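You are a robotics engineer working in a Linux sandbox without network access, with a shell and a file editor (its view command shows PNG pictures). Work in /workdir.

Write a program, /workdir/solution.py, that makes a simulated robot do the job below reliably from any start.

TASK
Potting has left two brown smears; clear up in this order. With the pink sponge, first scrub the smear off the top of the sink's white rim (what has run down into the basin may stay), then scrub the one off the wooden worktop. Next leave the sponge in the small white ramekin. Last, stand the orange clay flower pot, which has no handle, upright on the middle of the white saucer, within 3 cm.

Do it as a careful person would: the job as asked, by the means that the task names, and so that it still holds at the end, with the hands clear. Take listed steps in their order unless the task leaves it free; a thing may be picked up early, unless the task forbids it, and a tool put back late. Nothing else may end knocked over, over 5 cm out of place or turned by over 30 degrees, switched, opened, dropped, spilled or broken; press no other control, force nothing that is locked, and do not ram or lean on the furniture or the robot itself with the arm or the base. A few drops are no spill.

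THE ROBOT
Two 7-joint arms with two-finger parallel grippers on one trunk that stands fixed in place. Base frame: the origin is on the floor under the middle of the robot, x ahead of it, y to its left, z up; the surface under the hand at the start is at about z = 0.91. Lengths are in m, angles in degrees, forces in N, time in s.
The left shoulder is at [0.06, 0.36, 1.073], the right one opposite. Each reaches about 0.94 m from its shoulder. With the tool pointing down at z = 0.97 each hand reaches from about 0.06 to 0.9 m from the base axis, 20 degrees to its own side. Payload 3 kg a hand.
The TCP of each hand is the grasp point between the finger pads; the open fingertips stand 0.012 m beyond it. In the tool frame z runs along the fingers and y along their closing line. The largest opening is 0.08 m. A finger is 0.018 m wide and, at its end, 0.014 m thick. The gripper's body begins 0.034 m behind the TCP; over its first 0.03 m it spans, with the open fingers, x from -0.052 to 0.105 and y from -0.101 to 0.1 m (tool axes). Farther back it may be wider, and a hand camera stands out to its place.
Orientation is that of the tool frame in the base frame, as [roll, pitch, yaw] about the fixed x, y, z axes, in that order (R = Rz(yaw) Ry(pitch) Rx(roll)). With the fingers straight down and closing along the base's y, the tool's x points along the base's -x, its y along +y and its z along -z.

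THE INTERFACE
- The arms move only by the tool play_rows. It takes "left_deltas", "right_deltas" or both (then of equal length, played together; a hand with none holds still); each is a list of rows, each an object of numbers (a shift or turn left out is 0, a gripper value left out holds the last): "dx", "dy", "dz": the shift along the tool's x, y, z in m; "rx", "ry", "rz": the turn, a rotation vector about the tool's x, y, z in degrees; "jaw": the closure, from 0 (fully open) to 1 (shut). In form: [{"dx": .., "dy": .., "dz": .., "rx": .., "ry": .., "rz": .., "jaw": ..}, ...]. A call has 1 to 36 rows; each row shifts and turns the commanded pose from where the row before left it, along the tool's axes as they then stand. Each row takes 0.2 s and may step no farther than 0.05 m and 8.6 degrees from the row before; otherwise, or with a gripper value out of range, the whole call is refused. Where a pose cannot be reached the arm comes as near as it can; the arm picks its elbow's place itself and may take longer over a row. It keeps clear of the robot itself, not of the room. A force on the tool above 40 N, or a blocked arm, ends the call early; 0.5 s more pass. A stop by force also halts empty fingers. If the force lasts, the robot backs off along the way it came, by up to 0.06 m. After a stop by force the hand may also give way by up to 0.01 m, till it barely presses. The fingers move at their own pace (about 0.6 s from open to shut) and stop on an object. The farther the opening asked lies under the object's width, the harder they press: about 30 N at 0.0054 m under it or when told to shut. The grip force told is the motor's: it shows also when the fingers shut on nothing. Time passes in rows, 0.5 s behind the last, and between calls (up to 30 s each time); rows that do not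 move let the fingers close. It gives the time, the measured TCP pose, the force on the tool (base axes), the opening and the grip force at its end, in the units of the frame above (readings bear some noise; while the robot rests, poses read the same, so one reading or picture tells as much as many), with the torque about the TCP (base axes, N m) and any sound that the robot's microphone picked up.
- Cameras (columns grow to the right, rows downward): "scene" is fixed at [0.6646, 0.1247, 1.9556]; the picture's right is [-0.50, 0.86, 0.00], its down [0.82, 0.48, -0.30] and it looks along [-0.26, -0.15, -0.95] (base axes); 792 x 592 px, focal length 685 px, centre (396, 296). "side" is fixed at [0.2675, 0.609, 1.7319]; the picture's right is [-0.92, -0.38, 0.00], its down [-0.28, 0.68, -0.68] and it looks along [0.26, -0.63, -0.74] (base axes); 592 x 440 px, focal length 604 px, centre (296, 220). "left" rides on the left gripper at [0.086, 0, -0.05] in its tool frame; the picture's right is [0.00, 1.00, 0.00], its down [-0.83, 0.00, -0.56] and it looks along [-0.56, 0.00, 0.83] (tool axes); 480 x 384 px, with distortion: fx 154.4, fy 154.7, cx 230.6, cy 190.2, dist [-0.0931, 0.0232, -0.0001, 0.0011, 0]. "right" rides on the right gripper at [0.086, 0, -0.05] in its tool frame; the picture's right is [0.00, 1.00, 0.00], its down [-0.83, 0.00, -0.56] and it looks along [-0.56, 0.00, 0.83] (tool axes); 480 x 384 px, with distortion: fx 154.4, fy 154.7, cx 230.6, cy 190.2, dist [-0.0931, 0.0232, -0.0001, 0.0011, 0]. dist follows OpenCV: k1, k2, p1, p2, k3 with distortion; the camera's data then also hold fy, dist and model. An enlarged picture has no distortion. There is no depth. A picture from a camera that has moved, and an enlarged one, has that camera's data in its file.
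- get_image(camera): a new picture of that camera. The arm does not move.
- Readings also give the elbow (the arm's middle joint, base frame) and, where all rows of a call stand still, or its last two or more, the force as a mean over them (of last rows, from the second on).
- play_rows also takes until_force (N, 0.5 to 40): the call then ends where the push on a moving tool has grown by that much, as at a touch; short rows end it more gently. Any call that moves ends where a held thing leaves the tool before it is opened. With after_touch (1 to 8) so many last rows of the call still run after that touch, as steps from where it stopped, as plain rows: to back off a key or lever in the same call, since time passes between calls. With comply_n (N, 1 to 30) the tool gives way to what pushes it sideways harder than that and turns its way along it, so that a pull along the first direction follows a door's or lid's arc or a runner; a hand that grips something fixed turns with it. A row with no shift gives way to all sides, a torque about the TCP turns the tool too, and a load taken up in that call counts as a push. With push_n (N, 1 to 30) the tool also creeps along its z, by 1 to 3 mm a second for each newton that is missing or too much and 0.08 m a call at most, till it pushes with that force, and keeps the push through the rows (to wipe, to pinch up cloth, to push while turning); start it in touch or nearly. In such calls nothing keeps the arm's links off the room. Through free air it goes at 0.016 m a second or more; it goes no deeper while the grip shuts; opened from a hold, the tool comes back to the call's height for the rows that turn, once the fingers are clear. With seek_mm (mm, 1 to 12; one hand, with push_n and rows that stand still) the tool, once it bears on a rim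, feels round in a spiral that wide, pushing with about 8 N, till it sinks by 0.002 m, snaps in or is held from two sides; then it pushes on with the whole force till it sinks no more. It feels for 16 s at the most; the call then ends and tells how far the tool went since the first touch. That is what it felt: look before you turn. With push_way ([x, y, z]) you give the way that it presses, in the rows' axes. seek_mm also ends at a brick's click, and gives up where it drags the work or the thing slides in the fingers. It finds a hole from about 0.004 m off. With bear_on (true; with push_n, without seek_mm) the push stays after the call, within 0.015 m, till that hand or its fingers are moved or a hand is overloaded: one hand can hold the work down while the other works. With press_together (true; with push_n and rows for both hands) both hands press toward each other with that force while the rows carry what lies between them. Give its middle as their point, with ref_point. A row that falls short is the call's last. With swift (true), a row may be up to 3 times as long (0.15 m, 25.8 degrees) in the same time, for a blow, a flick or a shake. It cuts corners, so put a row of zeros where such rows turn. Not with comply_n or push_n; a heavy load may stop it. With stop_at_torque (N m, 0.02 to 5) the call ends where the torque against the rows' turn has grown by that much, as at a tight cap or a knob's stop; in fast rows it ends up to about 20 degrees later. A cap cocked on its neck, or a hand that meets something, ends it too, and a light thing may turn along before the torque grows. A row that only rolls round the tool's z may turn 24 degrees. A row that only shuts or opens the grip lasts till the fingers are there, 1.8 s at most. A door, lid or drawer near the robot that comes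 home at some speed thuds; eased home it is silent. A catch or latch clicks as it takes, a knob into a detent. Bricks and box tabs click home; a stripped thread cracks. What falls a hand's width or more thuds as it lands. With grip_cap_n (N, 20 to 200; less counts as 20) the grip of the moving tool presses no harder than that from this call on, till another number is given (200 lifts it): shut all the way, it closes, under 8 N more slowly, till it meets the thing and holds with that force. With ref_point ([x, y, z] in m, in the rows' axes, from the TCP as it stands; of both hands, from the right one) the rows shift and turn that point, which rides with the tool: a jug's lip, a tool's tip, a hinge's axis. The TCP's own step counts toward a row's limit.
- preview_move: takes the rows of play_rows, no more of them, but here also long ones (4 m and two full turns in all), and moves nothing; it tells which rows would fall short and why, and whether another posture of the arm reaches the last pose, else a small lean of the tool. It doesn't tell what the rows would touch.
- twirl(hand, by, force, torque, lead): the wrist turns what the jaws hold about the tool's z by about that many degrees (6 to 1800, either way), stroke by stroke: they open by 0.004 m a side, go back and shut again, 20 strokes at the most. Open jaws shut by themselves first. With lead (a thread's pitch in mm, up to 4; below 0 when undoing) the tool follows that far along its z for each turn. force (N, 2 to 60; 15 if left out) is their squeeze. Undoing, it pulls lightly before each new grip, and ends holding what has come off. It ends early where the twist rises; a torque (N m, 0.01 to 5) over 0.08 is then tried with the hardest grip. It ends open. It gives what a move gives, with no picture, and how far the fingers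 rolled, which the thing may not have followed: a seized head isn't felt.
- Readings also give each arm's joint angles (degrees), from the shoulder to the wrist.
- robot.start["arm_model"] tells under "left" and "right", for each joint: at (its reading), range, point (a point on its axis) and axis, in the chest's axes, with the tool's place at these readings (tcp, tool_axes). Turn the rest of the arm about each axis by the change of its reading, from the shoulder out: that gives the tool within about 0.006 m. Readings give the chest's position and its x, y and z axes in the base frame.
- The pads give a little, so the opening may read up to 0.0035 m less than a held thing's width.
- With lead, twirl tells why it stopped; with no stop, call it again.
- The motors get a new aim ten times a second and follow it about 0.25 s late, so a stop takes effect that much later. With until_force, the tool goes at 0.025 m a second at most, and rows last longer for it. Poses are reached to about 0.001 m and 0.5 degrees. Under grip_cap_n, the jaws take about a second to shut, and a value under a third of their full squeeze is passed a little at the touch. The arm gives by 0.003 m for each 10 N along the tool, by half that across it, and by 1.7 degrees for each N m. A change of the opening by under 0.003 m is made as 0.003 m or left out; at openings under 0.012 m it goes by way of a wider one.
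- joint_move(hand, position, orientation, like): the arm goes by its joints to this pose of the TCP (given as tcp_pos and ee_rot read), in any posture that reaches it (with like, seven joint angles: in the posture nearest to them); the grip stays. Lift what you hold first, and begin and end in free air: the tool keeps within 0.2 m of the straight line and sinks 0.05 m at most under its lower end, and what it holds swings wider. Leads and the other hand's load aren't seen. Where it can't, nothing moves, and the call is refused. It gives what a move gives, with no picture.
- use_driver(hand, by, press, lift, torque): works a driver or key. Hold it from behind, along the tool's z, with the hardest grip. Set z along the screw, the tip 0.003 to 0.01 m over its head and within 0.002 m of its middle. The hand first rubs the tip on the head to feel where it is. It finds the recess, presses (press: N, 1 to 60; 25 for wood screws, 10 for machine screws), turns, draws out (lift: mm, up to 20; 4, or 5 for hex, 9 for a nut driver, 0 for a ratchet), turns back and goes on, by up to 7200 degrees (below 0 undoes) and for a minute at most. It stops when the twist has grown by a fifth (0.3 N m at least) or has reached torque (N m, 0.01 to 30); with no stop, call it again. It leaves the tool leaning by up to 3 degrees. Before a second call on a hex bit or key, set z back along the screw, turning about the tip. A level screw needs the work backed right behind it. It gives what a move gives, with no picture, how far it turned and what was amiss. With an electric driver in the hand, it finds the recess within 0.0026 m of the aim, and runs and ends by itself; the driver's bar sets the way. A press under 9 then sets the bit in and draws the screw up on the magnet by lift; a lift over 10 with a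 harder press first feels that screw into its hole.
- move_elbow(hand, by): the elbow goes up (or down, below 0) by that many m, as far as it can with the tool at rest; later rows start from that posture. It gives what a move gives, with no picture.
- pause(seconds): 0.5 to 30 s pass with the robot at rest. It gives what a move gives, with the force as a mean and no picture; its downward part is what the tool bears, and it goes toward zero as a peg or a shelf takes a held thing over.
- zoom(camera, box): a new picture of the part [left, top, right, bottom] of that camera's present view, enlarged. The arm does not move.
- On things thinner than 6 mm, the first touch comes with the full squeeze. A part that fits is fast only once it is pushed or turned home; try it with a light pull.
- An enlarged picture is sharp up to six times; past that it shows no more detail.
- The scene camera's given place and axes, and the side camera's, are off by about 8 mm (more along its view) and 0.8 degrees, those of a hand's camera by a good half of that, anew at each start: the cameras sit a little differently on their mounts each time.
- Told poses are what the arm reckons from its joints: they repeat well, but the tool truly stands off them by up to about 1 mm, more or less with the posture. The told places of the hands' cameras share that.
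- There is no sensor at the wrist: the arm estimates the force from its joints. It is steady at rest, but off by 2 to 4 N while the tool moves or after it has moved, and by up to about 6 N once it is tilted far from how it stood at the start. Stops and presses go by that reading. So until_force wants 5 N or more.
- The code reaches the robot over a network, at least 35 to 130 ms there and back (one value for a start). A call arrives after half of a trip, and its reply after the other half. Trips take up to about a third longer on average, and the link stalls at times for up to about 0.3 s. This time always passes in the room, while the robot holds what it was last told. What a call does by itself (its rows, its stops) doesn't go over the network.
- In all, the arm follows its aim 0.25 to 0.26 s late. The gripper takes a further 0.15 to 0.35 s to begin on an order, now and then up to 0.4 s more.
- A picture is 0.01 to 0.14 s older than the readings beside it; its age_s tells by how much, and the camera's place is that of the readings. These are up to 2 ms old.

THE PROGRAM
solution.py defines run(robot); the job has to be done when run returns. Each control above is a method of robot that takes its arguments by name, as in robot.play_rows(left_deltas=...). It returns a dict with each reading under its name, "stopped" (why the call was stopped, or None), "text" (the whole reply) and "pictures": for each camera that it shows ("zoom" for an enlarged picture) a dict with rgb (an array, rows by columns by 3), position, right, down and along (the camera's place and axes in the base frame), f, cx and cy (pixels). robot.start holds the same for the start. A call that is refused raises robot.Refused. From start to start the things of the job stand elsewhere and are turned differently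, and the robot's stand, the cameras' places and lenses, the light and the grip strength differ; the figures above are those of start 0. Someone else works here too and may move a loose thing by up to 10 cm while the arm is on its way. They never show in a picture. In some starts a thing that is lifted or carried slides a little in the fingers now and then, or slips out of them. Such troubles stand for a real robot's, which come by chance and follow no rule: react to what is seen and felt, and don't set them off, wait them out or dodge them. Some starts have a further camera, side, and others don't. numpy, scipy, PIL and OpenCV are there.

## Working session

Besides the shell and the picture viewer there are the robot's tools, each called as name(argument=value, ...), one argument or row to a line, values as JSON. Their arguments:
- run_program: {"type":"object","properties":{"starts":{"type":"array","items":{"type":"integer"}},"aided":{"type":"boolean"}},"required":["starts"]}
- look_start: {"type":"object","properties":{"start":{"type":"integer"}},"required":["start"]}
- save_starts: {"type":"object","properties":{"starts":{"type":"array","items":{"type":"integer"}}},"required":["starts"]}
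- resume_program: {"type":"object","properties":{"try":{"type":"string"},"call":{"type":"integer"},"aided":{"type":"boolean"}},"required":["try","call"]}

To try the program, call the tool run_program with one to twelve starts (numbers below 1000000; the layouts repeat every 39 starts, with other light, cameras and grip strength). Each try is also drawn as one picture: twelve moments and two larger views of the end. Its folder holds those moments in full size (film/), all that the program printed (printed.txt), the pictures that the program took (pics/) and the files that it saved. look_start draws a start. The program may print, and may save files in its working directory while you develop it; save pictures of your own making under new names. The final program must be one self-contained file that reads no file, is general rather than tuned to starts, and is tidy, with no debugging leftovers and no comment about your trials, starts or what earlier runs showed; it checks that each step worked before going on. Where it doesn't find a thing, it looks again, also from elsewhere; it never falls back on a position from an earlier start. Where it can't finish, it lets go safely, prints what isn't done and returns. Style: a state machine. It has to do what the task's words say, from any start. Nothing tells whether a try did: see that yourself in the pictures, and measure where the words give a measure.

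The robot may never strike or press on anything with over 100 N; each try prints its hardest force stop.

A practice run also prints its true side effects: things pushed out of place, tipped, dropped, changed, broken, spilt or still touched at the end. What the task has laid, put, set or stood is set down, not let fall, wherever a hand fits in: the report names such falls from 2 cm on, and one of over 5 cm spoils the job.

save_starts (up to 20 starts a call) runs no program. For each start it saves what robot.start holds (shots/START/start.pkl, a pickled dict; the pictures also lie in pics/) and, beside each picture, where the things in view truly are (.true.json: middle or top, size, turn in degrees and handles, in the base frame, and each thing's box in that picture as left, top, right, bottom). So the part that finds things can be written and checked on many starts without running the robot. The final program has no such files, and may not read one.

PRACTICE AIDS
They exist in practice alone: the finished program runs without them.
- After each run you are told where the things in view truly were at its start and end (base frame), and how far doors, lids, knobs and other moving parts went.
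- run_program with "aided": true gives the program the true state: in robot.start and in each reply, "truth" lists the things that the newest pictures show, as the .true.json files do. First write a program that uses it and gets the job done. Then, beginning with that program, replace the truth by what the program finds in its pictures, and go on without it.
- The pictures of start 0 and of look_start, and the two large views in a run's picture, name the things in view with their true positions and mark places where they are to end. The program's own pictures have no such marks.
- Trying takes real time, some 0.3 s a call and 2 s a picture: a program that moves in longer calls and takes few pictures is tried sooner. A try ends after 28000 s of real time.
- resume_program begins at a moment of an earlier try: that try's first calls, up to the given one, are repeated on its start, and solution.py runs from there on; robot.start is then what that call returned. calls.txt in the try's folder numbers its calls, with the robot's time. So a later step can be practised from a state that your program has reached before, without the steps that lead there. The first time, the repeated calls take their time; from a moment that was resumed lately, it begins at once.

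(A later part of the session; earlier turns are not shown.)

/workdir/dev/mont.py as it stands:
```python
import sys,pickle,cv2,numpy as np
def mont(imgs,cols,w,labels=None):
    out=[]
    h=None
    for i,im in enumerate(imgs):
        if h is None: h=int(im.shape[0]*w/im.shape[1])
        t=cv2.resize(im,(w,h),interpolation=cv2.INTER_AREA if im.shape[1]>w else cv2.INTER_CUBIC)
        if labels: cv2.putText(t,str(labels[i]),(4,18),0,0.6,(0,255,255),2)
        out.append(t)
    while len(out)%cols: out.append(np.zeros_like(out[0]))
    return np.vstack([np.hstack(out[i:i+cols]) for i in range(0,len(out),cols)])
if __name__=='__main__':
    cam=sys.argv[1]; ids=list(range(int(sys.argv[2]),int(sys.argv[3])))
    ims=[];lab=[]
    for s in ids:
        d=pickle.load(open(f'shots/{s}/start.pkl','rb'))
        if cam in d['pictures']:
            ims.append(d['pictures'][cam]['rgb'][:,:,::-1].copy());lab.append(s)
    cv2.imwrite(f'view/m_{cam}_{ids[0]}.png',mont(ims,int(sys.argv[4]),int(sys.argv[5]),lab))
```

run_program(
  starts=[88,89,90,91,92,93,94,95,96,97,98,99],
)

```text
start 88: the program ran to its end; ended at 196 s after 147 calls; force stops 0; side effects: none; picture: runs/025_start88/film.png
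truly, at the start (base frame, m): pink sponge middle [0.53, -0.07, 0.923]; ramekin middle [0.626, -0.049, 0.933], turned -13.0 degrees; flower pot middle [0.597, -0.169, 0.95], turned -7.0 degrees; saucer middle [0.834, -0.14, 0.92], turned -141.0 degrees; kettle lid middle [0.755, -0.387, 1.125], turned to -0.0 degrees (shut 0.0, open 82.0); red mug middle [0.506, -0.447, 0.956], turned -70.0 degrees; kettle switch middle [0.646, -0.402, 0.948], turned to 0.0 degrees (shut 0.0, open 14.0); kettle middle [0.745, -0.413, 1.024], turned -110.0 degrees; long spoon middle [0.51, -0.33, 0.913], turned -82.0 degrees; salad spinner lid middle [0.539, -0.69, 1.051], turned to -0.0 degrees (shut 0.0, open 100.0); kettle base middle [0.756, -0.383, 0.921], turned -110.0 degrees; salad spinner basket middle [0.54, -0.69, 0.968], turned to -0.0 degrees (shut 0.0, open 360.0); salad spinner middle [0.546, -0.698, 0.98], turned -90.0 degrees; kettle plug middle [0.971, -0.5, 1.114], turned -90.0 degrees; tap spout middle [0.862, 0.295, 1.175], turned to 0.0 degrees (shut -50.0, open 50.0); kettle socket switch middle [0.979, -0.526, 1.149], turned to 9.0 degrees (shut -9.0, open 9.0)
truly, at the end (base frame, m): pink sponge middle [0.626, -0.05, 0.934]; ramekin middle [0.626, -0.049, 0.933], turned -13.0 degrees; flower pot middle [0.833, -0.139, 0.959], turned -2.0 degrees; saucer middle [0.834, -0.14, 0.92], turned -141.0 degrees; kettle lid middle [0.755, -0.387, 1.125], turned to -0.0 degrees (shut 0.0, open 82.0); long spoon middle [0.51, -0.33, 0.913], turned -82.0 degrees; kettle switch middle [0.646, -0.402, 0.948], turned to 0.0 degrees (shut 0.0, open 14.0); red mug middle [0.506, -0.447, 0.956], turned -70.0 degrees; kettle middle [0.745, -0.413, 1.024], turned -110.0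 degrees; kettle base middle [0.756, -0.383, 0.921], turned -110.0 degrees
truly, parts that move: kettle lid turns from 0 (shut) to 82 (open) degrees: -0 at the start, -0 to -0 on the way, -0 at the end; kettle switch turns from 0 (shut) to 14 (open) degrees: 0 at the start, 0 to 0 on the way, 0 at the end; salad spinner lid turns from 0 (shut) to 100 (open) degrees: -0 at the start, -0 to -0 on the way, -0 at the end; salad spinner basket turns from 0 (shut) to 360 (open) degrees: -0 at the start, -0 to -0 on the way, -0 at the end; tap spout turns from -50 (shut) to 50 (open) degrees: 0 at the start, 0 to 0 on the way, 0 at the end; kettle socket switch turns from -9 (shut) to 9 (open) degrees: 9 at the start, 9 to 9 on the way, 9 at the end; cold tap turns from 0 (shut) to 90 (open) degrees: 0 at the start, 0 to 0 on the way, 0 at the end
CLEAR_THE_WAY
SURVEY
TAKE_SPONGE
LAY_SPONGE_DOWN
TAKE_SPONGE
SCRUB_RIM
SCRUB_WORKTOP
LEAVE_SPONGE
PRESS_SPONGE_IN
CHECK_SPONGE
FIND_POT
TAKE_POT
STAND_POT
CHECK_POT
  the pot stands 1 mm off the saucer's middle
WITHDRAW
done: scrub the smear off the sink's rim
done: scrub the smear off the worktop
done: leave the sponge in the ramekin
done: stand the flower pot on the saucer

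start 89: the program ran to its end; ended at 187 s after 149 calls; force stops 0; side effects: none; picture: runs/025_start89/film.png
truly, at the start (base frame, m): pink sponge middle [0.43, -0.02, 0.923]; ramekin middle [0.521, -0.052, 0.933], turned -172.0 degrees; flower pot middle [0.53, -0.17, 0.95], turned -90.0 degrees; saucer middle [0.75, -0.118, 0.92], turned 74.0 degrees; kettle lid middle [0.655, -0.337, 1.125], turned to -0.0 degrees (shut 0.0, open 82.0); tap spout middle [0.762, 0.345, 1.175], turned to 0.0 degrees (shut -50.0, open 50.0); kettle middle [0.645, -0.363, 1.024], turned -110.0 degrees; kettle switch middle [0.546, -0.352, 0.948], turned to 0.0 degrees (shut 0.0, open 14.0); cold tap middle [0.83, 0.274, 0.97], turned to 0.0 degrees (shut 0.0, open 90.0); red mug middle [0.406, -0.397, 0.956], turned -70.0 degrees; long spoon middle [0.41, -0.28, 0.913], turned -82.0 degrees; sink plug middle [0.83, 0.12, 0.947], turned -90.0 degrees; kettle base middle [0.656, -0.333, 0.921], turned -110.0 degrees; vinegar cruet middle [0.963, 0.22, 1.085], turned -90.0 degrees; hot tap middle [0.83, 0.416, 0.97], turned to 0.0 degrees (shut 0.0, open 90.0); fox planter middle [0.943, 0.087, 1.068], turned -90.0 degrees
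truly, at the end (base frame, m): pink sponge middle [0.522, -0.053, 0.935]; ramekin middle [0.521, -0.052, 0.933], turned -172.0 degrees; flower pot middle [0.749, -0.117, 0.959], turned -84.0 degrees; saucer middle [0.75, -0.118, 0.92], turned 74.0 degrees; kettle lid middle [0.655, -0.337, 1.125], turned to -0.0 degrees (shut 0.0, open 82.0); kettle middle [0.645, -0.363, 1.024], turned -110.0 degrees; kettle switch middle [0.546, -0.352, 0.948], turned to 0.0 degrees (shut 0.0, open 14.0); long spoon middle [0.41, -0.28, 0.913], turned -82.0 degrees; red mug middle [0.406, -0.397, 0.956], turned -70.0 degrees; kettle base middle [0.656, -0.333, 0.921], turned -110.0 degrees
truly, parts that move: kettle lid turns from 0 (shut) to 82 (open) degrees: -0 at the start, -0 to -0 on the way, -0 at the end; tap spout turns from -50 (shut) to 50 (open) degrees: 0 at the start, 0 to 0 on the way, 0 at the end; kettle switch turns from 0 (shut) to 14 (open) degrees: 0 at the start, 0 to 0 on the way, 0 at the end; cold tap turns from 0 (shut) to 90 (open) degrees: 0 at the start, 0 to 0 on the way, 0 at the end; hot tap turns from 0 (shut) to 90 (open) degrees: 0 at the start, 0 to 0 on the way, 0 at the end; kettle socket switch turns from -9 (shut) to 9 (open) degrees: 9 at the start, 9 to 9 on the way, 9 at the end; salad spinner lid turns from 0 (shut) to 100 (open) degrees: -0 at the start, -0 to -0 on the way, -0 at the end
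CLEAR_THE_WAY
SURVEY
TAKE_SPONGE
LAY_SPONGE_DOWN
TAKE_SPONGE
SCRUB_RIM
SCRUB_WORKTOP
LEAVE_SPONGE
PRESS_SPONGE_IN
CHECK_SPONGE
FIND_POT
TAKE_POT
STAND_POT
CHECK_POT
  the pot stands 2 mm off the saucer's middle
WITHDRAW
done: scrub the smear off the sink's rim
done: scrub the smear off the worktop
done: leave the sponge in the ramekin
done: stand the flower pot on the saucer

start 90: the program ran to its end; ended at 174 s after 127 calls; force stops 0; side effects: none; picture: runs/025_start90/film.png
truly, at the start (base frame, m): pink sponge middle [0.43, -0.07, 0.923]; ramekin middle [0.619, -0.064, 0.933], turned -173.0 degrees; flower pot middle [0.557, -0.194, 0.95], turned 166.0 degrees; saucer middle [0.823, -0.103, 0.92], turned 108.0 degrees; kettle lid middle [0.655, -0.387, 1.125], turned to -0.0 degrees (shut 0.0, open 82.0); kettle switch middle [0.546, -0.402, 0.948], turned to 0.0 degrees (shut 0.0, open 14.0); long spoon middle [0.41, -0.33, 0.913], turned -82.0 degrees; red mug middle [0.406, -0.447, 0.956], turned -70.0 degrees; kettle middle [0.645, -0.413, 1.024], turned -110.0 degrees; kettle base middle [0.656, -0.383, 0.921], turned -110.0 degrees; tap spout middle [0.762, 0.295, 1.175], turned to 0.0 degrees (shut -50.0, open 50.0); salad spinner lid middle [0.439, -0.69, 1.051], turned to -0.0 degrees (shut 0.0, open 100.0)
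truly, at the end (base frame, m): pink sponge middle [0.619, -0.064, 0.934]; ramekin middle [0.619, -0.063, 0.933], turned -173.0 degrees; flower pot middle [0.824, -0.103, 0.959], turned 177.0 degrees; saucer middle [0.823, -0.104, 0.92], turned 108.0 degrees; kettle lid middle [0.655, -0.387, 1.125], turned to -0.0 degrees (shut 0.0, open 82.0); kettle middle [0.645, -0.413, 1.024], turned -110.0 degrees; long spoon middle [0.41, -0.33, 0.913], turned -82.0 degrees; kettle switch middle [0.546, -0.402, 0.948], turned to 0.0 degrees (shut 0.0, open 14.0); kettle base middle [0.656, -0.383, 0.921], turned -110.0 degrees; red mug middle [0.406, -0.447, 0.956], turned -70.0 degrees
truly, parts that move: kettle lid turns from 0 (shut) to 82 (open) degrees: -0 at the start, -0 to -0 on the way, -0 at the end; kettle switch turns from 0 (shut) to 14 (open) degrees: 0 at the start, 0 to 0 on the way, 0 at the end; tap spout turns from -50 (shut) to 50 (open) degrees: 0 at the start, 0 to 0 on the way, 0 at the end; salad spinner lid turns from 0 (shut) to 100 (open) degrees: -0 at the start, -0 to -0 on the way, -0 at the end; cold tap turns from 0 (shut) to 90 (open) degrees: 0 at the start, 0 to 0 on the way, 0 at the end; kettle socket switch turns from -9 (shut) to 9 (open) degrees: 9 at the start, 9 to 9 on the way, 9 at the end
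CLEAR_THE_WAY
SURVEY
TAKE_SPONGE
SCRUB_RIM
SCRUB_WORKTOP
LEAVE_SPONGE
PRESS_SPONGE_IN
CHECK_SPONGE
FIND_POT
TAKE_POT
STAND_POT
CHECK_POT
  the pot stands 1 mm off the saucer's middle
WITHDRAW
done: scrub the smear off the sink's rim
done: scrub the smear off the worktop
done: leave the sponge in the ramekin
done: stand the flower pot on the saucer

start 91: the program ran to its end; ended at 197 s after 149 calls; force stops 0; side effects: none; picture: runs/025_start91/film.png
truly, at the start (base frame, m): pink sponge middle [0.43, -0.07, 0.923]; ramekin middle [0.515, -0.054, 0.933], turned 24.0 degrees; flower pot middle [0.546, -0.197, 0.95], turned -169.0 degrees; saucer middle [0.818, -0.091, 0.92], turned 68.0 degrees; kettle lid middle [0.655, -0.387, 1.125], turned to -0.0 degrees (shut 0.0, open 82.0); red mug middle [0.406, -0.447, 0.956], turned -70.0 degrees; kettle switch middle [0.546, -0.402, 0.948], turned to 0.0 degrees (shut 0.0, open 14.0); long spoon middle [0.41, -0.33, 0.913], turned -82.0 degrees; tap spout middle [0.762, 0.295, 1.175], turned to 0.0 degrees (shut -50.0, open 50.0); kettle middle [0.645, -0.413, 1.024], turned -110.0 degrees; kettle base middle [0.656, -0.383, 0.921], turned -110.0 degrees; salad spinner lid middle [0.439, -0.69, 1.051], turned to -0.0 degrees (shut 0.0, open 100.0); cold tap middle [0.83, 0.224, 0.97], turned to 0.0 degrees (shut 0.0, open 90.0); sink plug middle [0.83, 0.07, 0.947], turned -90.0 degrees; salad spinner basket middle [0.44, -0.69, 0.968], turned to -0.0 degrees (shut 0.0, open 360.0)
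truly, at the end (base frame, m): pink sponge middle [0.515, -0.054, 0.934]; ramekin middle [0.515, -0.053, 0.933], turned 24.0 degrees; flower pot middle [0.817, -0.09, 0.959], turned -169.0 degrees; saucer middle [0.818, -0.091, 0.92], turned 68.0 degrees; kettle lid middle [0.655, -0.387, 1.125], turned to -0.0 degrees (shut 0.0, open 82.0); kettle middle [0.645, -0.413, 1.024], turned -110.0 degrees; long spoon middle [0.41, -0.33, 0.913], turned -82.0 degrees; kettle switch middle [0.546, -0.402, 0.948], turned to 0.0 degrees (shut 0.0, open 14.0); kettle base middle [0.656, -0.383, 0.921], turned -110.0 degrees; red mug middle [0.406, -0.447, 0.956], turned -70.0 degrees
truly, parts that move: kettle lid turns from 0 (shut) to 82 (open) degrees: -0 at the start, -0 to -0 on the way, -0 at the end; kettle switch turns from 0 (shut) to 14 (open) degrees: 0 at the start, 0 to 0 on the way, 0 at the end; tap spout turns from -50 (shut) to 50 (open) degrees: 0 at the start, 0 to 0 on the way, 0 at the end; salad spinner lid turns from 0 (shut) to 100 (open) degrees: -0 at the start, -0 to -0 on the way, -0 at the end; cold tap turns from 0 (shut) to 90 (open) degrees: 0 at the start, 0 to 0 on the way, 0 at the end; salad spinner basket turns from 0 (shut) to 360 (open) degrees: -0 at the start, -0 to -0 on the way, -0 at the end; hot tap turns from 0 (shut) to 90 (open) degrees: 0 at the start, 0 to 0 on the way, 0 at the end
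CLEAR_THE_WAY
SURVEY
TAKE_SPONGE
LAY_SPONGE_DOWN
TAKE_SPONGE
SCRUB_RIM
SCRUB_WORKTOP
LEAVE_SPONGE
PRESS_SPONGE_IN
CHECK_SPONGE
FIND_POT
TAKE_POT
STAND_POT
CHECK_POT
  the pot stands 1 mm off the saucer's middle
WITHDRAW
done: scrub the smear off the sink's rim
done: scrub the smear off the worktop
done: leave the sponge in the ramekin
done: stand the flower pot on the saucer

start 92: the program ran to its end; ended at 186 s after 151 calls; force stops 0; side effects: none; picture: runs/025_start92/film.png
truly, at the start (base frame, m): pink sponge middle [0.38, 0.03, 0.923]; ramekin middle [0.589, 0.014, 0.933], turned -77.0 degrees; flower pot middle [0.472, 0.008, 0.95], turned 6.0 degrees; saucer middle [0.747, -0.043, 0.92], turned -95.0 degrees; kettle lid middle [0.605, -0.287, 1.125], turned to -0.0 degrees (shut 0.0, open 82.0); tap spout middle [0.712, 0.395, 1.175], turned to 0.0 degrees (shut -50.0, open 50.0); kettle middle [0.595, -0.313, 1.024], turned -110.0 degrees; kettle switch middle [0.496, -0.302, 0.948], turned to 0.0 degrees (shut 0.0, open 14.0); kettle base middle [0.606, -0.283, 0.921], turned -110.0 degrees; long spoon middle [0.36, -0.23, 0.913], turned -82.0 degrees; red mug middle [0.356, -0.348, 0.956], turned -70.0 degrees; cold tap middle [0.78, 0.324, 0.97], turned to 0.0 degrees (shut 0.0, open 90.0); kettle plug middle [0.821, -0.4, 1.114], turned -90.0 degrees; kettle socket switch middle [0.829, -0.426, 1.149], turned to 9.0 degrees (shut -9.0, open 9.0); sink plug middle [0.78, 0.17, 0.947], turned -90.0 degrees; kettle cord middle [0.787, -0.381, 0.963]
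truly, at the end (base frame, m): pink sponge middle [0.589, 0.014, 0.933]; ramekin middle [0.588, 0.014, 0.933], turned -78.0 degrees; flower pot middle [0.747, -0.042, 0.959], turned 2.0 degrees; saucer middle [0.747, -0.043, 0.92], turned -95.0 degrees; kettle lid middle [0.605, -0.287, 1.125], turned to -0.0 degrees (shut 0.0, open 82.0); kettle middle [0.595, -0.313, 1.024], turned -110.0 degrees; kettle switch middle [0.496, -0.302, 0.948], turned to 0.0 degrees (shut 0.0, open 14.0); kettle base middle [0.606, -0.283, 0.921], turned -110.0 degrees; long spoon middle [0.36, -0.23, 0.913], turned -82.0 degrees; red mug middle [0.356, -0.348, 0.956], turned -70.0 degrees; kettle plug middle [0.821, -0.4, 1.114], turned -90.0 degrees; tap spout middle [0.712, 0.395, 1.175], turned to 0.0 degrees (shut -50.0, open 50.0); kettle socket switch middle [0.829, -0.426, 1.149], turned to 9.0 degrees (shut -9.0, open 9.0); kettle cord middle [0.787, -0.381, 0.963]
truly, parts that move: kettle lid turns from 0 (shut) to 82 (open) degrees: -0 at the start, -0 to -0 on the way, -0 at the end; tap spout turns from -50 (shut) to 50 (open) degrees: 0 at the start, 0 to 0 on the way, 0 at the end; kettle switch turns from 0 (shut) to 14 (open) degrees: 0 at the start, 0 to 0 on the way, 0 at the end; cold tap turns from 0 (shut) to 90 (open) degrees: 0 at the start, 0 to 0 on the way, 0 at the end; kettle socket switch turns from -9 (shut) to 9 (open) degrees: 9 at the start, 9 to 9 on the way, 9 at the end; salad spinner lid turns from 0 (shut) to 100 (open) degrees: -0 at the start, -0 to -0 on the way, -0 at the end; salad spinner basket turns from 0 (shut) to 360 (open) degrees: -0 at the start, -0 to -0 on the way, -0 at the end; hot tap turns from 0 (shut) to 90 (open) degrees: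 0 at the start, 0 to 0 on the way, 0 at the end
CLEAR_THE_WAY
SURVEY
TAKE_SPONGE
LAY_SPONGE_DOWN
TAKE_SPONGE
SCRUB_RIM
SCRUB_WORKTOP
LEAVE_SPONGE
PRESS_SPONGE_IN
CHECK_SPONGE
FIND_POT
TAKE_POT
STAND_POT
CHECK_POT
  the pot stands 1 mm off the saucer's middle
WITHDRAW
done: scrub the smear off the sink's rim
done: scrub the smear off the worktop
done: leave the sponge in the ramekin
done: stand the flower pot on the saucer

start 93: the program ran to its end; ended at 184 s after 134 calls; force stops 0; side effects: none; picture: runs/025_start93/film.png
truly, at the start (base frame, m): pink sponge middle [0.38, -0.07, 0.923]; ramekin middle [0.598, -0.088, 0.933], turned -111.0 degrees; flower pot middle [0.412, -0.243, 0.95], turned -172.0 degrees; saucer middle [0.766, -0.111, 0.92], turned -55.0 degrees; kettle lid middle [0.605, -0.387, 1.125], turned to -0.0 degrees (shut 0.0, open 82.0); tap spout middle [0.712, 0.295, 1.175], turned to 0.0 degrees (shut -50.0, open 50.0); fox planter middle [0.893, 0.037, 1.068], turned -90.0 degrees; sink plug middle [0.78, 0.07, 0.947], turned -90.0 degrees; kettle middle [0.595, -0.413, 1.024], turned -110.0 degrees; cold tap middle [0.78, 0.224, 0.97], turned to 0.0 degrees (shut 0.0, open 90.0); vinegar cruet middle [0.913, 0.17, 1.085], turned -90.0 degrees; kettle switch middle [0.496, -0.402, 0.948], turned to 0.0 degrees (shut 0.0, open 14.0); red mug middle [0.356, -0.447, 0.956], turned -70.0 degrees; cream jug middle [0.979, 0.073, 1.091], turned 60.0 degrees; kettle base middle [0.606, -0.383, 0.921], turned -110.0 degrees; long spoon middle [0.36, -0.33, 0.913], turned -82.0 degrees
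truly, at the end (base frame, m): pink sponge middle [0.599, -0.088, 0.934]; ramekin middle [0.599, -0.088, 0.933], turned -112.0 degrees; flower pot middle [0.766, -0.11, 0.959], turned -159.0 degrees; saucer middle [0.766, -0.111, 0.92], turned -55.0 degrees; kettle lid middle [0.605, -0.387, 1.125], turned to -0.0 degrees (shut 0.0, open 82.0); kettle middle [0.595, -0.413, 1.024], turned -110.0 degrees; kettle switch middle [0.496, -0.402, 0.948], turned to 0.0 degrees (shut 0.0, open 14.0); long spoon middle [0.36, -0.33, 0.913], turned -82.0 degrees; kettle base middle [0.606, -0.383, 0.921], turned -110.0 degrees; red mug middle [0.356, -0.447, 0.956], turned -70.0 degrees; tap spout middle [0.712, 0.295, 1.175], turned to 0.0 degrees (shut -50.0, open 50.0); sink plug middle [0.78, 0.07, 0.947], turned -90.0 degrees; fox planter middle [0.893, 0.037, 1.068], turned -90.0 degrees
truly, parts that move: kettle lid turns from 0 (shut) to 82 (open) degrees: -0 at the start, -0 to -0 on the way, -0 at the end; tap spout turns from -50 (shut) to 50 (open) degrees: 0 at the start, 0 to 0 on the way, 0 at the end; cold tap turns from 0 (shut) to 90 (open) degrees: 0 at the start, 0 to 0 on the way, 0 at the end; kettle switch turns from 0 (shut) to 14 (open) degrees: 0 at the start, 0 to 0 on the way, 0 at the end; kettle socket switch turns from -9 (shut) to 9 (open) degrees: 9 at the start, 9 to 9 on the way, 9 at the end; salad spinner lid turns from 0 (shut) to 100 (open) degrees: -0 at the start, -0 to -0 on the way, -0 at the end; salad spinner basket turns from 0 (shut) to 360 (open) degrees: -0 at the start, -0 to -0 on the way, -0 at the end
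CLEAR_THE_WAY
SURVEY
TAKE_SPONGE
SCRUB_RIM
SCRUB_WORKTOP
LEAVE_SPONGE
PRESS_SPONGE_IN
CHECK_SPONGE
FIND_POT
TAKE_POT
STAND_POT
CHECK_POT
  the pot stands 1 mm off the saucer's middle
WITHDRAW
done: scrub the smear off the sink's rim
done: scrub the smear off the worktop
done: leave the sponge in the ramekin
done: stand the flower pot on the saucer

start 94: the program ran to its end; ended at 176 s after 127 calls; force stops 0; side effects: none; picture: runs/025_start94/film.png
truly, at the start (base frame, m): pink sponge middle [0.53, -0.07, 0.923]; ramekin middle [0.668, -0.051, 0.933], turned 147.0 degrees; flower pot middle [0.648, -0.194, 0.95], turned -167.0 degrees; saucer middle [0.83, -0.096, 0.92], turned -156.0 degrees; tap spout middle [0.862, 0.295, 1.175], turned to 0.0 degrees (shut -50.0, open 50.0); kettle lid middle [0.755, -0.387, 1.125], turned to -0.0 degrees (shut 0.0, open 82.0); red mug middle [0.506, -0.448, 0.956], turned -70.0 degrees; long spoon middle [0.51, -0.33, 0.913], turned -82.0 degrees; kettle switch middle [0.646, -0.402, 0.948], turned to 0.0 degrees (shut 0.0, open 14.0); kettle middle [0.745, -0.413, 1.024], turned -110.0 degrees; cold tap middle [0.93, 0.224, 0.97], turned to 0.0 degrees (shut 0.0, open 90.0); kettle base middle [0.756, -0.383, 0.921], turned -110.0 degrees; salad spinner lid middle [0.538, -0.69, 1.051], turned to -0.0 degrees (shut 0.0, open 100.0); hot tap middle [0.93, 0.366, 0.97], turned to 0.0 degrees (shut 0.0, open 90.0); hand soap pump middle [0.891, 0.495, 1.083], slid to -0.0 (shut 0.0, open 0.016); sink plug middle [0.93, 0.07, 0.947], turned -90.0 degrees
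truly, at the end (base frame, m): pink sponge middle [0.668, -0.051, 0.934]; ramekin middle [0.668, -0.051, 0.933], turned 147.0 degrees; flower pot middle [0.829, -0.095, 0.959], turned -168.0 degrees; saucer middle [0.83, -0.096, 0.92], turned -156.0 degrees; kettle lid middle [0.755, -0.387, 1.125], turned to -0.0 degrees (shut 0.0, open 82.0); long spoon middle [0.51, -0.33, 0.913], turned -82.0 degrees; kettle switch middle [0.646, -0.402, 0.948], turned to 0.0 degrees (shut 0.0, open 14.0); red mug middle [0.506, -0.448, 0.956], turned -70.0 degrees; kettle middle [0.745, -0.413, 1.024], turned -110.0 degrees; kettle base middle [0.756, -0.383, 0.921], turned -110.0 degrees
truly, parts that move: tap spout turns from -50 (shut) to 50 (open) degrees: 0 at the start, 0 to 0 on the way, 0 at the end; kettle lid turns from 0 (shut) to 82 (open) degrees: -0 at the start, -0 to -0 on the way, -0 at the end; kettle switch turns from 0 (shut) to 14 (open) degrees: 0 at the start, 0 to 0 on the way, 0 at the end; cold tap turns from 0 (shut) to 90 (open) degrees: 0 at the start, 0 to 0 on the way, 0 at the end; salad spinner lid turns from 0 (shut) to 100 (open) degrees: -0 at the start, -0 to -0 on the way, -0 at the end; hot tap turns from 0 (shut) to 90 (open) degrees: 0 at the start, 0 to 0 on the way, 0 at the end; hand soap pump slides from 0 (shut) to 16 (open) mm: -0 at the start, -0 to -0 on the way, -0 at the end; salad spinner basket turns from 0 (shut) to 360 (open) degrees: -0 at the start, -0 to -0 on the way, -0 at the end
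CLEAR_THE_WAY
SURVEY
TAKE_SPONGE
SCRUB_RIM
SCRUB_WORKTOP
LEAVE_SPONGE
PRESS_SPONGE_IN
CHECK_SPONGE
FIND_POT
TAKE_POT
STAND_POT
CHECK_POT
  the pot stands 1 mm off the saucer's middle
WITHDRAW
done: scrub the smear off the sink's rim
done: scrub the smear off the worktop
done: leave the sponge in the ramekin
done: stand the flower pot on the saucer

start 95: the program ran to its end; ended at 179 s after 130 calls; force stops 0; side effects: none; picture: runs/025_start95/film.png
truly, at the start (base frame, m): pink sponge middle [0.43, -0.07, 0.923]; ramekin middle [0.542, -0.048, 0.933], turned 68.0 degrees; flower pot middle [0.471, -0.213, 0.95], turned 99.0 degrees; saucer middle [0.776, -0.103, 0.92], turned 157.0 degrees; kettle lid middle [0.655, -0.387, 1.125], turned to -0.0 degrees (shut 0.0, open 82.0); tap spout middle [0.762, 0.295, 1.175], turned to 0.0 degrees (shut -50.0, open 50.0); red mug middle [0.406, -0.447, 0.956], turned -70.0 degrees; kettle switch middle [0.546, -0.402, 0.948], turned to 0.0 degrees (shut 0.0, open 14.0); long spoon middle [0.41, -0.33, 0.913], turned -82.0 degrees; kettle middle [0.645, -0.413, 1.024], turned -110.0 degrees; cold tap middle [0.83, 0.224, 0.97], turned to 0.0 degrees (shut 0.0, open 90.0); sink plug middle [0.83, 0.07, 0.947], turned -90.0 degrees; kettle base middle [0.656, -0.383, 0.921], turned -110.0 degrees; fox planter middle [0.943, 0.037, 1.068], turned -90.0 degrees; vinegar cruet middle [0.963, 0.17, 1.085], turned -90.0 degrees; salad spinner lid middle [0.439, -0.69, 1.051], turned to -0.0 degrees (shut 0.0, open 100.0)
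truly, at the end (base frame, m): pink sponge middle [0.542, -0.048, 0.933]; ramekin middle [0.542, -0.047, 0.933], turned 67.0 degrees; flower pot middle [0.775, -0.101, 0.959], turned 100.0 degrees; saucer middle [0.776, -0.103, 0.92], turned 157.0 degrees; kettle lid middle [0.655, -0.387, 1.125], turned to -0.0 degrees (shut 0.0, open 82.0); kettle middle [0.645, -0.413, 1.024], turned -110.0 degrees; long spoon middle [0.41, -0.33, 0.913], turned -82.0 degrees; kettle switch middle [0.546, -0.402, 0.948], turned to 0.0 degrees (shut 0.0, open 14.0); kettle base middle [0.656, -0.383, 0.921], turned -110.0 degrees; red mug middle [0.406, -0.447, 0.956], turned -70.0 degrees
truly, parts that move: kettle lid turns from 0 (shut) to 82 (open) degrees: -0 at the start, -0 to -0 on the way, -0 at the end; tap spout turns from -50 (shut) to 50 (open) degrees: 0 at the start, 0 to 0 on the way, 0 at the end; kettle switch turns from 0 (shut) to 14 (open) degrees: 0 at the start, 0 to 0 on the way, 0 at the end; cold tap turns from 0 (shut) to 90 (open) degrees: 0 at the start, 0 to 0 on the way, 0 at the end; salad spinner lid turns from 0 (shut) to 100 (open) degrees: -0 at the start, -0 to -0 on the way, -0 at the end
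CLEAR_THE_WAY
SURVEY
TAKE_SPONGE
SCRUB_RIM
SCRUB_WORKTOP
LEAVE_SPONGE
PRESS_SPONGE_IN
CHECK_SPONGE
FIND_POT
TAKE_POT
STAND_POT
CHECK_POT
  the pot stands 2 mm off the saucer's middle
WITHDRAW
done: scrub the smear off the sink's rim
done: scrub the smear off the worktop
done: leave the sponge in the ramekin
done: stand the flower pot on the saucer

start 96: the program ran to its end; ended at 177 s after 128 calls; force stops 0; side effects: none; picture: runs/025_start96/film.png
truly, at the start (base frame, m): pink sponge middle [0.38, -0.02, 0.923]; ramekin middle [0.486, -0.045, 0.933], turned 94.0 degrees; flower pot middle [0.48, -0.17, 0.95], turned -90.0 degrees; saucer middle [0.742, -0.078, 0.92], turned -21.0 degrees; kettle lid middle [0.605, -0.337, 1.125], turned to -0.0 degrees (shut 0.0, open 82.0); tap spout middle [0.712, 0.345, 1.175], turned to 0.0 degrees (shut -50.0, open 50.0); kettle middle [0.595, -0.363, 1.024], turned -110.0 degrees; kettle switch middle [0.496, -0.352, 0.948], turned to 0.0 degrees (shut 0.0, open 14.0); red mug middle [0.356, -0.398, 0.956], turned -70.0 degrees; long spoon middle [0.36, -0.28, 0.913], turned -82.0 degrees; kettle base middle [0.606, -0.333, 0.921], turned -110.0 degrees; cold tap middle [0.78, 0.274, 0.97], turned to 0.0 degrees (shut 0.0, open 90.0); salad spinner lid middle [0.388, -0.64, 1.051], turned to -0.0 degrees (shut 0.0, open 100.0); sink plug middle [0.78, 0.12, 0.947], turned -90.0 degrees; kettle plug middle [0.821, -0.45, 1.114], turned -90.0 degrees
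truly, at the end (base frame, m): pink sponge middle [0.486, -0.045, 0.933]; ramekin middle [0.486, -0.044, 0.933], turned 93.0 degrees; flower pot middle [0.743, -0.078, 0.959], turned -82.0 degrees; saucer middle [0.742, -0.078, 0.92], turned -21.0 degrees; kettle lid middle [0.605, -0.337, 1.125], turned to -0.0 degrees (shut 0.0, open 82.0); kettle middle [0.595, -0.363, 1.024], turned -110.0 degrees; kettle switch middle [0.496, -0.352, 0.948], turned to 0.0 degrees (shut 0.0, open 14.0); kettle base middle [0.606, -0.333, 0.921], turned -110.0 degrees; long spoon middle [0.36, -0.28, 0.913], turned -82.0 degrees; red mug middle [0.356, -0.398, 0.956], turned -70.0 degrees; tap spout middle [0.712, 0.345, 1.175], turned to 0.0 degrees (shut -50.0, open 50.0); kettle plug middle [0.821, -0.45, 1.114], turned -90.0 degrees
truly, parts that move: kettle lid turns from 0 (shut) to 82 (open) degrees: -0 at the start, -0 to -0 on the way, -0 at the end; tap spout turns from -50 (shut) to 50 (open) degrees: 0 at the start, 0 to 0 on the way, 0 at the end; kettle switch turns from 0 (shut) to 14 (open) degrees: 0 at the start, 0 to 0 on the way, 0 at the end; cold tap turns from 0 (shut) to 90 (open) degrees: 0 at the start, 0 to 0 on the way, 0 at the end; salad spinner lid turns from 0 (shut) to 100 (open) degrees: -0 at the start, -0 to -0 on the way, -0 at the end
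CLEAR_THE_WAY
SURVEY
TAKE_SPONGE
SCRUB_RIM
SCRUB_WORKTOP
LEAVE_SPONGE
PRESS_SPONGE_IN
CHECK_SPONGE
FIND_POT
TAKE_POT
STAND_POT
CHECK_POT
  the pot stands 1 mm off the saucer's middle
WITHDRAW
done: scrub the smear off the sink's rim
done: scrub the smear off the worktop
done: leave the sponge in the ramekin
done: stand the flower pot on the saucer

start 97: the program ran to its end; ended at 172 s after 130 calls; force stops 0; side effects: none; picture: runs/025_start97/film.png
truly, at the start (base frame, m): pink sponge middle [0.38, -0.07, 0.923]; ramekin middle [0.521, -0.041, 0.933], turned 88.0 degrees; flower pot middle [0.495, -0.172, 0.95], turned 89.0 degrees; saucer middle [0.758, -0.082, 0.92], turned 118.0 degrees; tap spout middle [0.712, 0.295, 1.175], turned to 0.0 degrees (shut -50.0, open 50.0); kettle lid middle [0.605, -0.387, 1.125], turned to -0.0 degrees (shut 0.0, open 82.0); cold tap middle [0.78, 0.224, 0.97], turned to 0.0 degrees (shut 0.0, open 90.0); kettle middle [0.595, -0.413, 1.024], turned -110.0 degrees; sink plug middle [0.78, 0.07, 0.947], turned -90.0 degrees; kettle switch middle [0.496, -0.402, 0.948], turned to 0.0 degrees (shut 0.0, open 14.0); fox planter middle [0.893, 0.037, 1.068], turned -90.0 degrees; vinegar cruet middle [0.913, 0.17, 1.085], turned -90.0 degrees; red mug middle [0.356, -0.448, 0.956], turned -70.0 degrees; long spoon middle [0.36, -0.33, 0.913], turned -82.0 degrees; hot tap middle [0.78, 0.366, 0.97], turned to 0.0 degrees (shut 0.0, open 90.0); kettle base middle [0.606, -0.383, 0.921], turned -110.0 degrees
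truly, at the end (base frame, m): pink sponge middle [0.522, -0.042, 0.934]; ramekin middle [0.522, -0.041, 0.933], turned 87.0 degrees; flower pot middle [0.762, -0.082, 0.96], turned 85.0 degrees; saucer middle [0.759, -0.083, 0.92], turned 118.0 degrees; kettle lid middle [0.605, -0.387, 1.125], turned to -0.0 degrees (shut 0.0, open 82.0); kettle middle [0.595, -0.413, 1.024], turned -110.0 degrees; kettle switch middle [0.496, -0.402, 0.948], turned to 0.0 degrees (shut 0.0, open 14.0); long spoon middle [0.36, -0.33, 0.913], turned -82.0 degrees; kettle base middle [0.606, -0.383, 0.921], turned -110.0 degrees; red mug middle [0.356, -0.448, 0.956], turned -70.0 degrees; tap spout middle [0.712, 0.295, 1.175], turned to 0.0 degrees (shut -50.0, open 50.0); sink plug middle [0.78, 0.07, 0.947], turned -90.0 degrees; fox planter middle [0.893, 0.037, 1.068], turned -90.0 degrees
truly, parts that move: tap spout turns from -50 (shut) to 50 (open) degrees: 0 at the start, 0 to 0 on the way, 0 at the end; kettle lid turns from 0 (shut) to 82 (open) degrees: -0 at the start, -0 to -0 on the way, -0 at the end; cold tap turns from 0 (shut) to 90 (open) degrees: 0 at the start, 0 to 0 on the way, 0 at the end; kettle switch turns from 0 (shut) to 14 (open) degrees: 0 at the start, 0 to 0 on the way, 0 at the end; hot tap turns from 0 (shut) to 90 (open) degrees: 0 at the start, 0 to 0 on the way, 0 at the end
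CLEAR_THE_WAY
SURVEY
TAKE_SPONGE
SCRUB_RIM
SCRUB_WORKTOP
LEAVE_SPONGE
PRESS_SPONGE_IN
CHECK_SPONGE
FIND_POT
TAKE_POT
STAND_POT
CHECK_POT
  the pot stands 1 mm off the saucer's middle
WITHDRAW
done: scrub the smear off the sink's rim
done: scrub the smear off the worktop
done: leave the sponge in the ramekin
done: stand the flower pot on the saucer

start 98: the program ran to its end; ended at 193 s after 151 calls; force stops 0; side effects: none; picture: runs/025_start98/film.png
truly, at the start (base frame, m): pink sponge middle [0.38, -0.07, 0.923]; ramekin middle [0.466, -0.065, 0.933], turned 174.0 degrees; flower pot middle [0.439, -0.202, 0.95], turned -9.0 degrees; saucer middle [0.71, -0.094, 0.92], turned 158.0 degrees; kettle lid middle [0.605, -0.387, 1.125], turned to -0.0 degrees (shut 0.0, open 82.0); kettle middle [0.595, -0.413, 1.024], turned -110.0 degrees; tap spout middle [0.712, 0.295, 1.175], turned to 0.0 degrees (shut -50.0, open 50.0); kettle switch middle [0.496, -0.402, 0.948], turned to 0.0 degrees (shut 0.0, open 14.0); kettle base middle [0.606, -0.383, 0.921], turned -110.0 degrees; long spoon middle [0.36, -0.33, 0.913], turned -82.0 degrees; red mug middle [0.356, -0.447, 0.956], turned -70.0 degrees; kettle plug middle [0.821, -0.5, 1.114], turned -90.0 degrees; sink plug middle [0.78, 0.07, 0.947], turned -90.0 degrees; cold tap middle [0.78, 0.224, 0.97], turned to 0.0 degrees (shut 0.0, open 90.0); fox planter middle [0.893, 0.037, 1.068], turned -90.0 degrees; kettle socket switch middle [0.829, -0.526, 1.149], turned to 9.0 degrees (shut -9.0, open 9.0)
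truly, at the end (base frame, m): pink sponge middle [0.467, -0.066, 0.933]; ramekin middle [0.466, -0.065, 0.933], turned 174.0 degrees; flower pot middle [0.709, -0.093, 0.959], turned -2.0 degrees; saucer middle [0.71, -0.094, 0.92], turned 158.0 degrees; kettle lid middle [0.605, -0.387, 1.125], turned to -0.0 degrees (shut 0.0, open 82.0); kettle middle [0.595, -0.413, 1.024], turned -110.0 degrees; kettle switch middle [0.496, -0.402, 0.948], turned to 0.0 degrees (shut 0.0, open 14.0); long spoon middle [0.36, -0.33, 0.913], turned -82.0 degrees; kettle base middle [0.606, -0.383, 0.921], turned -110.0 degrees; red mug middle [0.356, -0.447, 0.956], turned -70.0 degrees; tap spout middle [0.712, 0.295, 1.175], turned to 0.0 degrees (shut -50.0, open 50.0); sink plug middle [0.78, 0.07, 0.947], turned -90.0 degrees; fox planter middle [0.893, 0.037, 1.068], turned -90.0 degrees
truly, parts that move: kettle lid turns from 0 (shut) to 82 (open) degrees: -0 at the start, -0 to -0 on the way, -0 at the end; tap spout turns from -50 (shut) to 50 (open) degrees: 0 at the start, 0 to 0 on the way, 0 at the end; kettle switch turns from 0 (shut) to 14 (open) degrees: 0 at the start, 0 to 0 on the way, 0 at the end; cold tap turns from 0 (shut) to 90 (open) degrees: 0 at the start, 0 to 0 on the way, 0 at the end; kettle socket switch turns from -9 (shut) to 9 (open) degrees: 9 at the start, 9 to 9 on the way, 9 at the end; salad spinner lid turns from 0 (shut) to 100 (open) degrees: -0 at the start, -0 to -0 on the way, -0 at the end
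CLEAR_THE_WAY
SURVEY
TAKE_SPONGE
LAY_SPONGE_DOWN
TAKE_SPONGE
SCRUB_RIM
SCRUB_WORKTOP
LEAVE_SPONGE
PRESS_SPONGE_IN
CHECK_SPONGE
FIND_POT
TAKE_POT
STAND_POT
CHECK_POT
  the pot stands 2 mm off the saucer's middle
WITHDRAW
done: scrub the smear off the sink's rim
done: scrub the smear off the worktop
done: leave the sponge in the ramekin
done: stand the flower pot on the saucer

start 99: the program ran to its end; ended at 195 s after 155 calls; force stops 0; side effects: none; picture: runs/025_start99/film.png
truly, at the start (base frame, m): pink sponge middle [0.38, -0.02, 0.923]; ramekin middle [0.477, 0.002, 0.933], turned -84.0 degrees; flower pot middle [0.416, -0.201, 0.95], turned 10.0 degrees; saucer middle [0.719, -0.025, 0.92], turned -6.0 degrees; tap spout middle [0.712, 0.345, 1.175], turned to 0.0 degrees (shut -50.0, open 50.0); kettle lid middle [0.605, -0.337, 1.125], turned to -0.0 degrees (shut 0.0, open 82.0); kettle middle [0.595, -0.363, 1.024], turned -110.0 degrees; kettle switch middle [0.496, -0.352, 0.948], turned to 0.0 degrees (shut 0.0, open 14.0); cold tap middle [0.78, 0.274, 0.97], turned to 0.0 degrees (shut 0.0, open 90.0); long spoon middle [0.36, -0.28, 0.913], turned -82.0 degrees; red mug middle [0.356, -0.398, 0.956], turned -70.0 degrees; sink plug middle [0.78, 0.12, 0.947], turned -90.0 degrees; kettle base middle [0.606, -0.333, 0.921], turned -110.0 degrees; hot tap middle [0.78, 0.416, 0.97], turned to 0.0 degrees (shut 0.0, open 90.0); vinegar cruet middle [0.913, 0.22, 1.085], turned -90.0 degrees; fox planter middle [0.893, 0.087, 1.068], turned -90.0 degrees
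truly, at the end (base frame, m): pink sponge middle [0.478, 0.001, 0.934]; ramekin middle [0.478, 0.001, 0.933], turned -85.0 degrees; flower pot middle [0.719, -0.024, 0.959], turned 3.0 degrees; saucer middle [0.719, -0.025, 0.92], turned -6.0 degrees; kettle lid middle [0.605, -0.337, 1.125], turned to -0.0 degrees (shut 0.0, open 82.0); kettle middle [0.595, -0.363, 1.024], turned -110.0 degrees; kettle switch middle [0.496, -0.352, 0.948], turned to 0.0 degrees (shut 0.0, open 14.0); kettle base middle [0.606, -0.333, 0.921], turned -110.0 degrees; long spoon middle [0.36, -0.28, 0.913], turned -82.0 degrees; red mug middle [0.356, -0.398, 0.956], turned -70.0 degrees; tap spout middle [0.712, 0.345, 1.175], turned to 0.0 degrees (shut -50.0, open 50.0); kettle plug middle [0.821, -0.45, 1.114], turned -90.0 degrees
truly, parts that move: tap spout turns from -50 (shut) to 50 (open) degrees: 0 at the start, 0 to 0 on the way, 0 at the end; kettle lid turns from 0 (shut) to 82 (open) degrees: -0 at the start, -0 to -0 on the way, -0 at the end; kettle switch turns from 0 (shut) to 14 (open) degrees: 0 at the start, 0 to 0 on the way, 0 at the end; cold tap turns from 0 (shut) to 90 (open) degrees: 0 at the start, 0 to 0 on the way, 0 at the end; hot tap turns from 0 (shut) to 90 (open) degrees: 0 at the start, 0 to 0 on the way, 0 at the end; salad spinner lid turns from 0 (shut) to 100 (open) degrees: -0 at the start, -0 to -0 on the way, -0 at the end; salad spinner basket turns from 0 (shut) to 360 (open) degrees: -0 at the start, -0 to -0 on the way, -0 at the end
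CLEAR_THE_WAY
SURVEY
TAKE_SPONGE
LAY_SPONGE_DOWN
TAKE_SPONGE
SCRUB_RIM
SCRUB_WORKTOP
LEAVE_SPONGE
PRESS_SPONGE_IN
CHECK_SPONGE
FIND_POT
TAKE_POT
STAND_POT
  setback: the pot has slid in the fingers
RECOVER
STAND_POT
CHECK_POT
  the pot stands 1 mm off the saucer's middle
WITHDRAW
done: scrub the smear off the sink's rim
done: scrub the smear off the worktop
done: leave the sponge in the ramekin
done: stand the flower pot on the saucer
```

```bash
cd /workdir && md5sum solution.py && ls runs/025_start88 runs/025_start88/film && ls runs/025_start88/pics | head -8 && ls runs/025_start88/pics | tail -8 && cat dev/v.py
```

```text
34793d5a7faf4c32eaa210ba78bd5bb9  solution.py
runs/025_start88:
calls.txt
film
film.png
pics
printed.txt
solution.py

runs/025_start88/film:
00_0s.png
01_26s.png
02_45s.png
03_59s.png
04_68s.png
05_96s.png
06_124s.png
07_148s.png
08_155s.png
09_168s.png
10_191s.png
11_196s.png
000_left.json
000_left.png
000_right.json
000_right.png
000_scene.json
000_scene.png
000_side.json
000_side.png
155_scene.json
155_scene.png
156_scene.json
156_scene.png
158_right.json
158_right.png
159_scene.json
159_scene.png
import sys,cv2,glob
sys.path.insert(0,'dev')
from mont import mont
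# usage: v.py cols width files...
fs=sys.argv[3:]
ims=[]
for f in fs:
    if f.endswith('.pkl'):
        import pickle
        ims.append(pickle.load(open(f,'rb'))['pic']['rgb'][:,:,::-1].copy())
    else: ims.append(cv2.imread(f))
cv2.imwrite('view/v.png',mont(ims,int(sys.argv[1]),int(sys.argv[2]),[f.split('/')[-1][:-4] for f in fs]))
```

View /workdir/runs/025_start99/film.png

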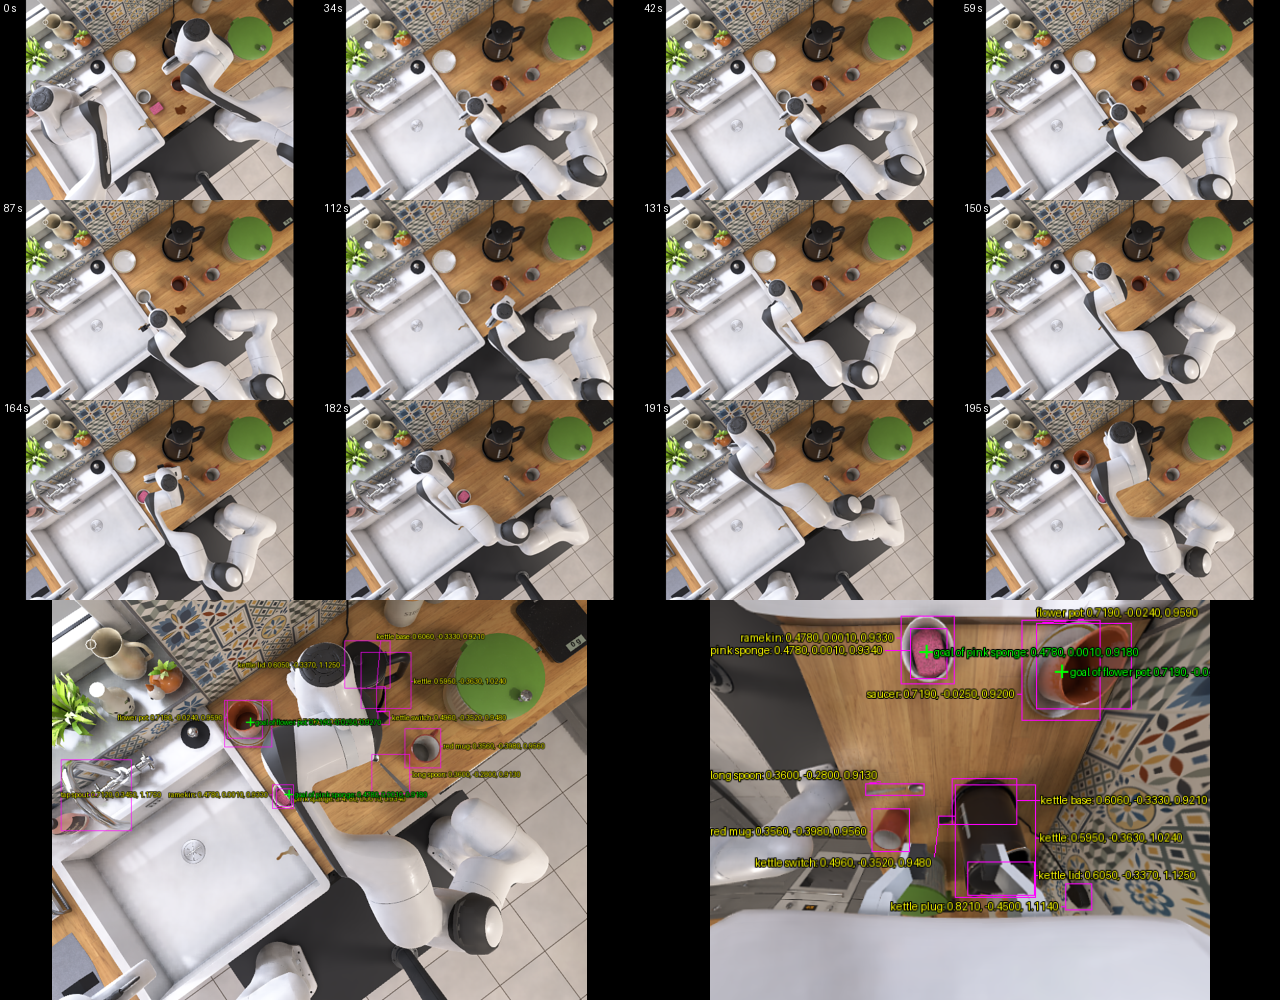

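```bash
cd /workdir && ls runs/025_start90/pics | grep png | tr '\n' ' '; echo; cat runs/025_start90/pics/000_right.json; echo; head -30 runs/025_start90/calls.txt | cut -c1-150
```

```text
000_left.png 000_right.png 000_scene.png 000_side.png 004_right.png 007_right.png 009_right.png 012_right.png 014_right.png 016_right.png 017_scene.png 019_right.png 020_scene.png 025_right.png 026_scene.png 028_right.png 029_scene.png 032_right.png 033_scene.png 035_right.png 036_scene.png 044_right.png 045_scene.png 046_scene.png 049_right.png 050_scene.png 060_right.png 061_scene.png 062_scene.png 065_right.png 066_scene.png 068_right.png 069_scene.png 071_right.png 075_scene.png 078_right.png 079_scene.png 084_scene.png 086_right.png 087_scene.png 088_scene.png 091_right.png 092_scene.png 093_scene.png 096_right.png 097_scene.png 099_right.png 100_scene.png 102_right.png 103_scene.png 106_right.png 107_scene.png 109_right.png 111_right.png 113_right.png 115_right.png 118_right.png 120_right.png 121_right.png 122_scene.png 124_right.png 125_scene.png 127_right.png 128_scene.png 133_scene.png 135_right.png 136_scene.png 137_scene.png 139_right.png 140_scene.png 
{"position": [0.3808, -0.2817, 1.2548], "right": [0.0025, 1.0, -0.0017], "down": [0.8248, -0.0011, 0.5654], "along": [0.5654, -0.0028, -0.8248], "f": 154.4, "cx": 230.6, "cy": 190.2, "fy": 154.7, "dist": [-0.0931, 0.0232, -0.0001, 0.0011, 0], "model": "radial", "age_s": 0.032}
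1 3.0 s play_rows
2 3.8 s play_rows
3 5.0 s play_rows
4 5.0 s get_image
5 6.8 s play_rows
6 6.9 s get_image
7 9.9 s play_rows
8 10.0 s get_image
9 13.5 s play_rows
10 13.6 s get_image
11 15.0 s play_rows
12 15.1 s get_image
13 18.3 s play_rows
14 18.4 s get_image
15 23.2 s get_image
16 26.1 s play_rows
17 26.2 s get_image
18 26.3 s get_image
19 28.0 s play_rows
20 30.6 s play_rows
21 31.6 s play_rows
22 31.7 s get_image
23 31.8 s get_image
24 34.2 s play_rows
25 34.3 s get_image
26 34.4 s get_image
27 36.6 s play_rows
28 37.6 s play_rows
29 37.7 s get_image
30 37.8 s get_image
```

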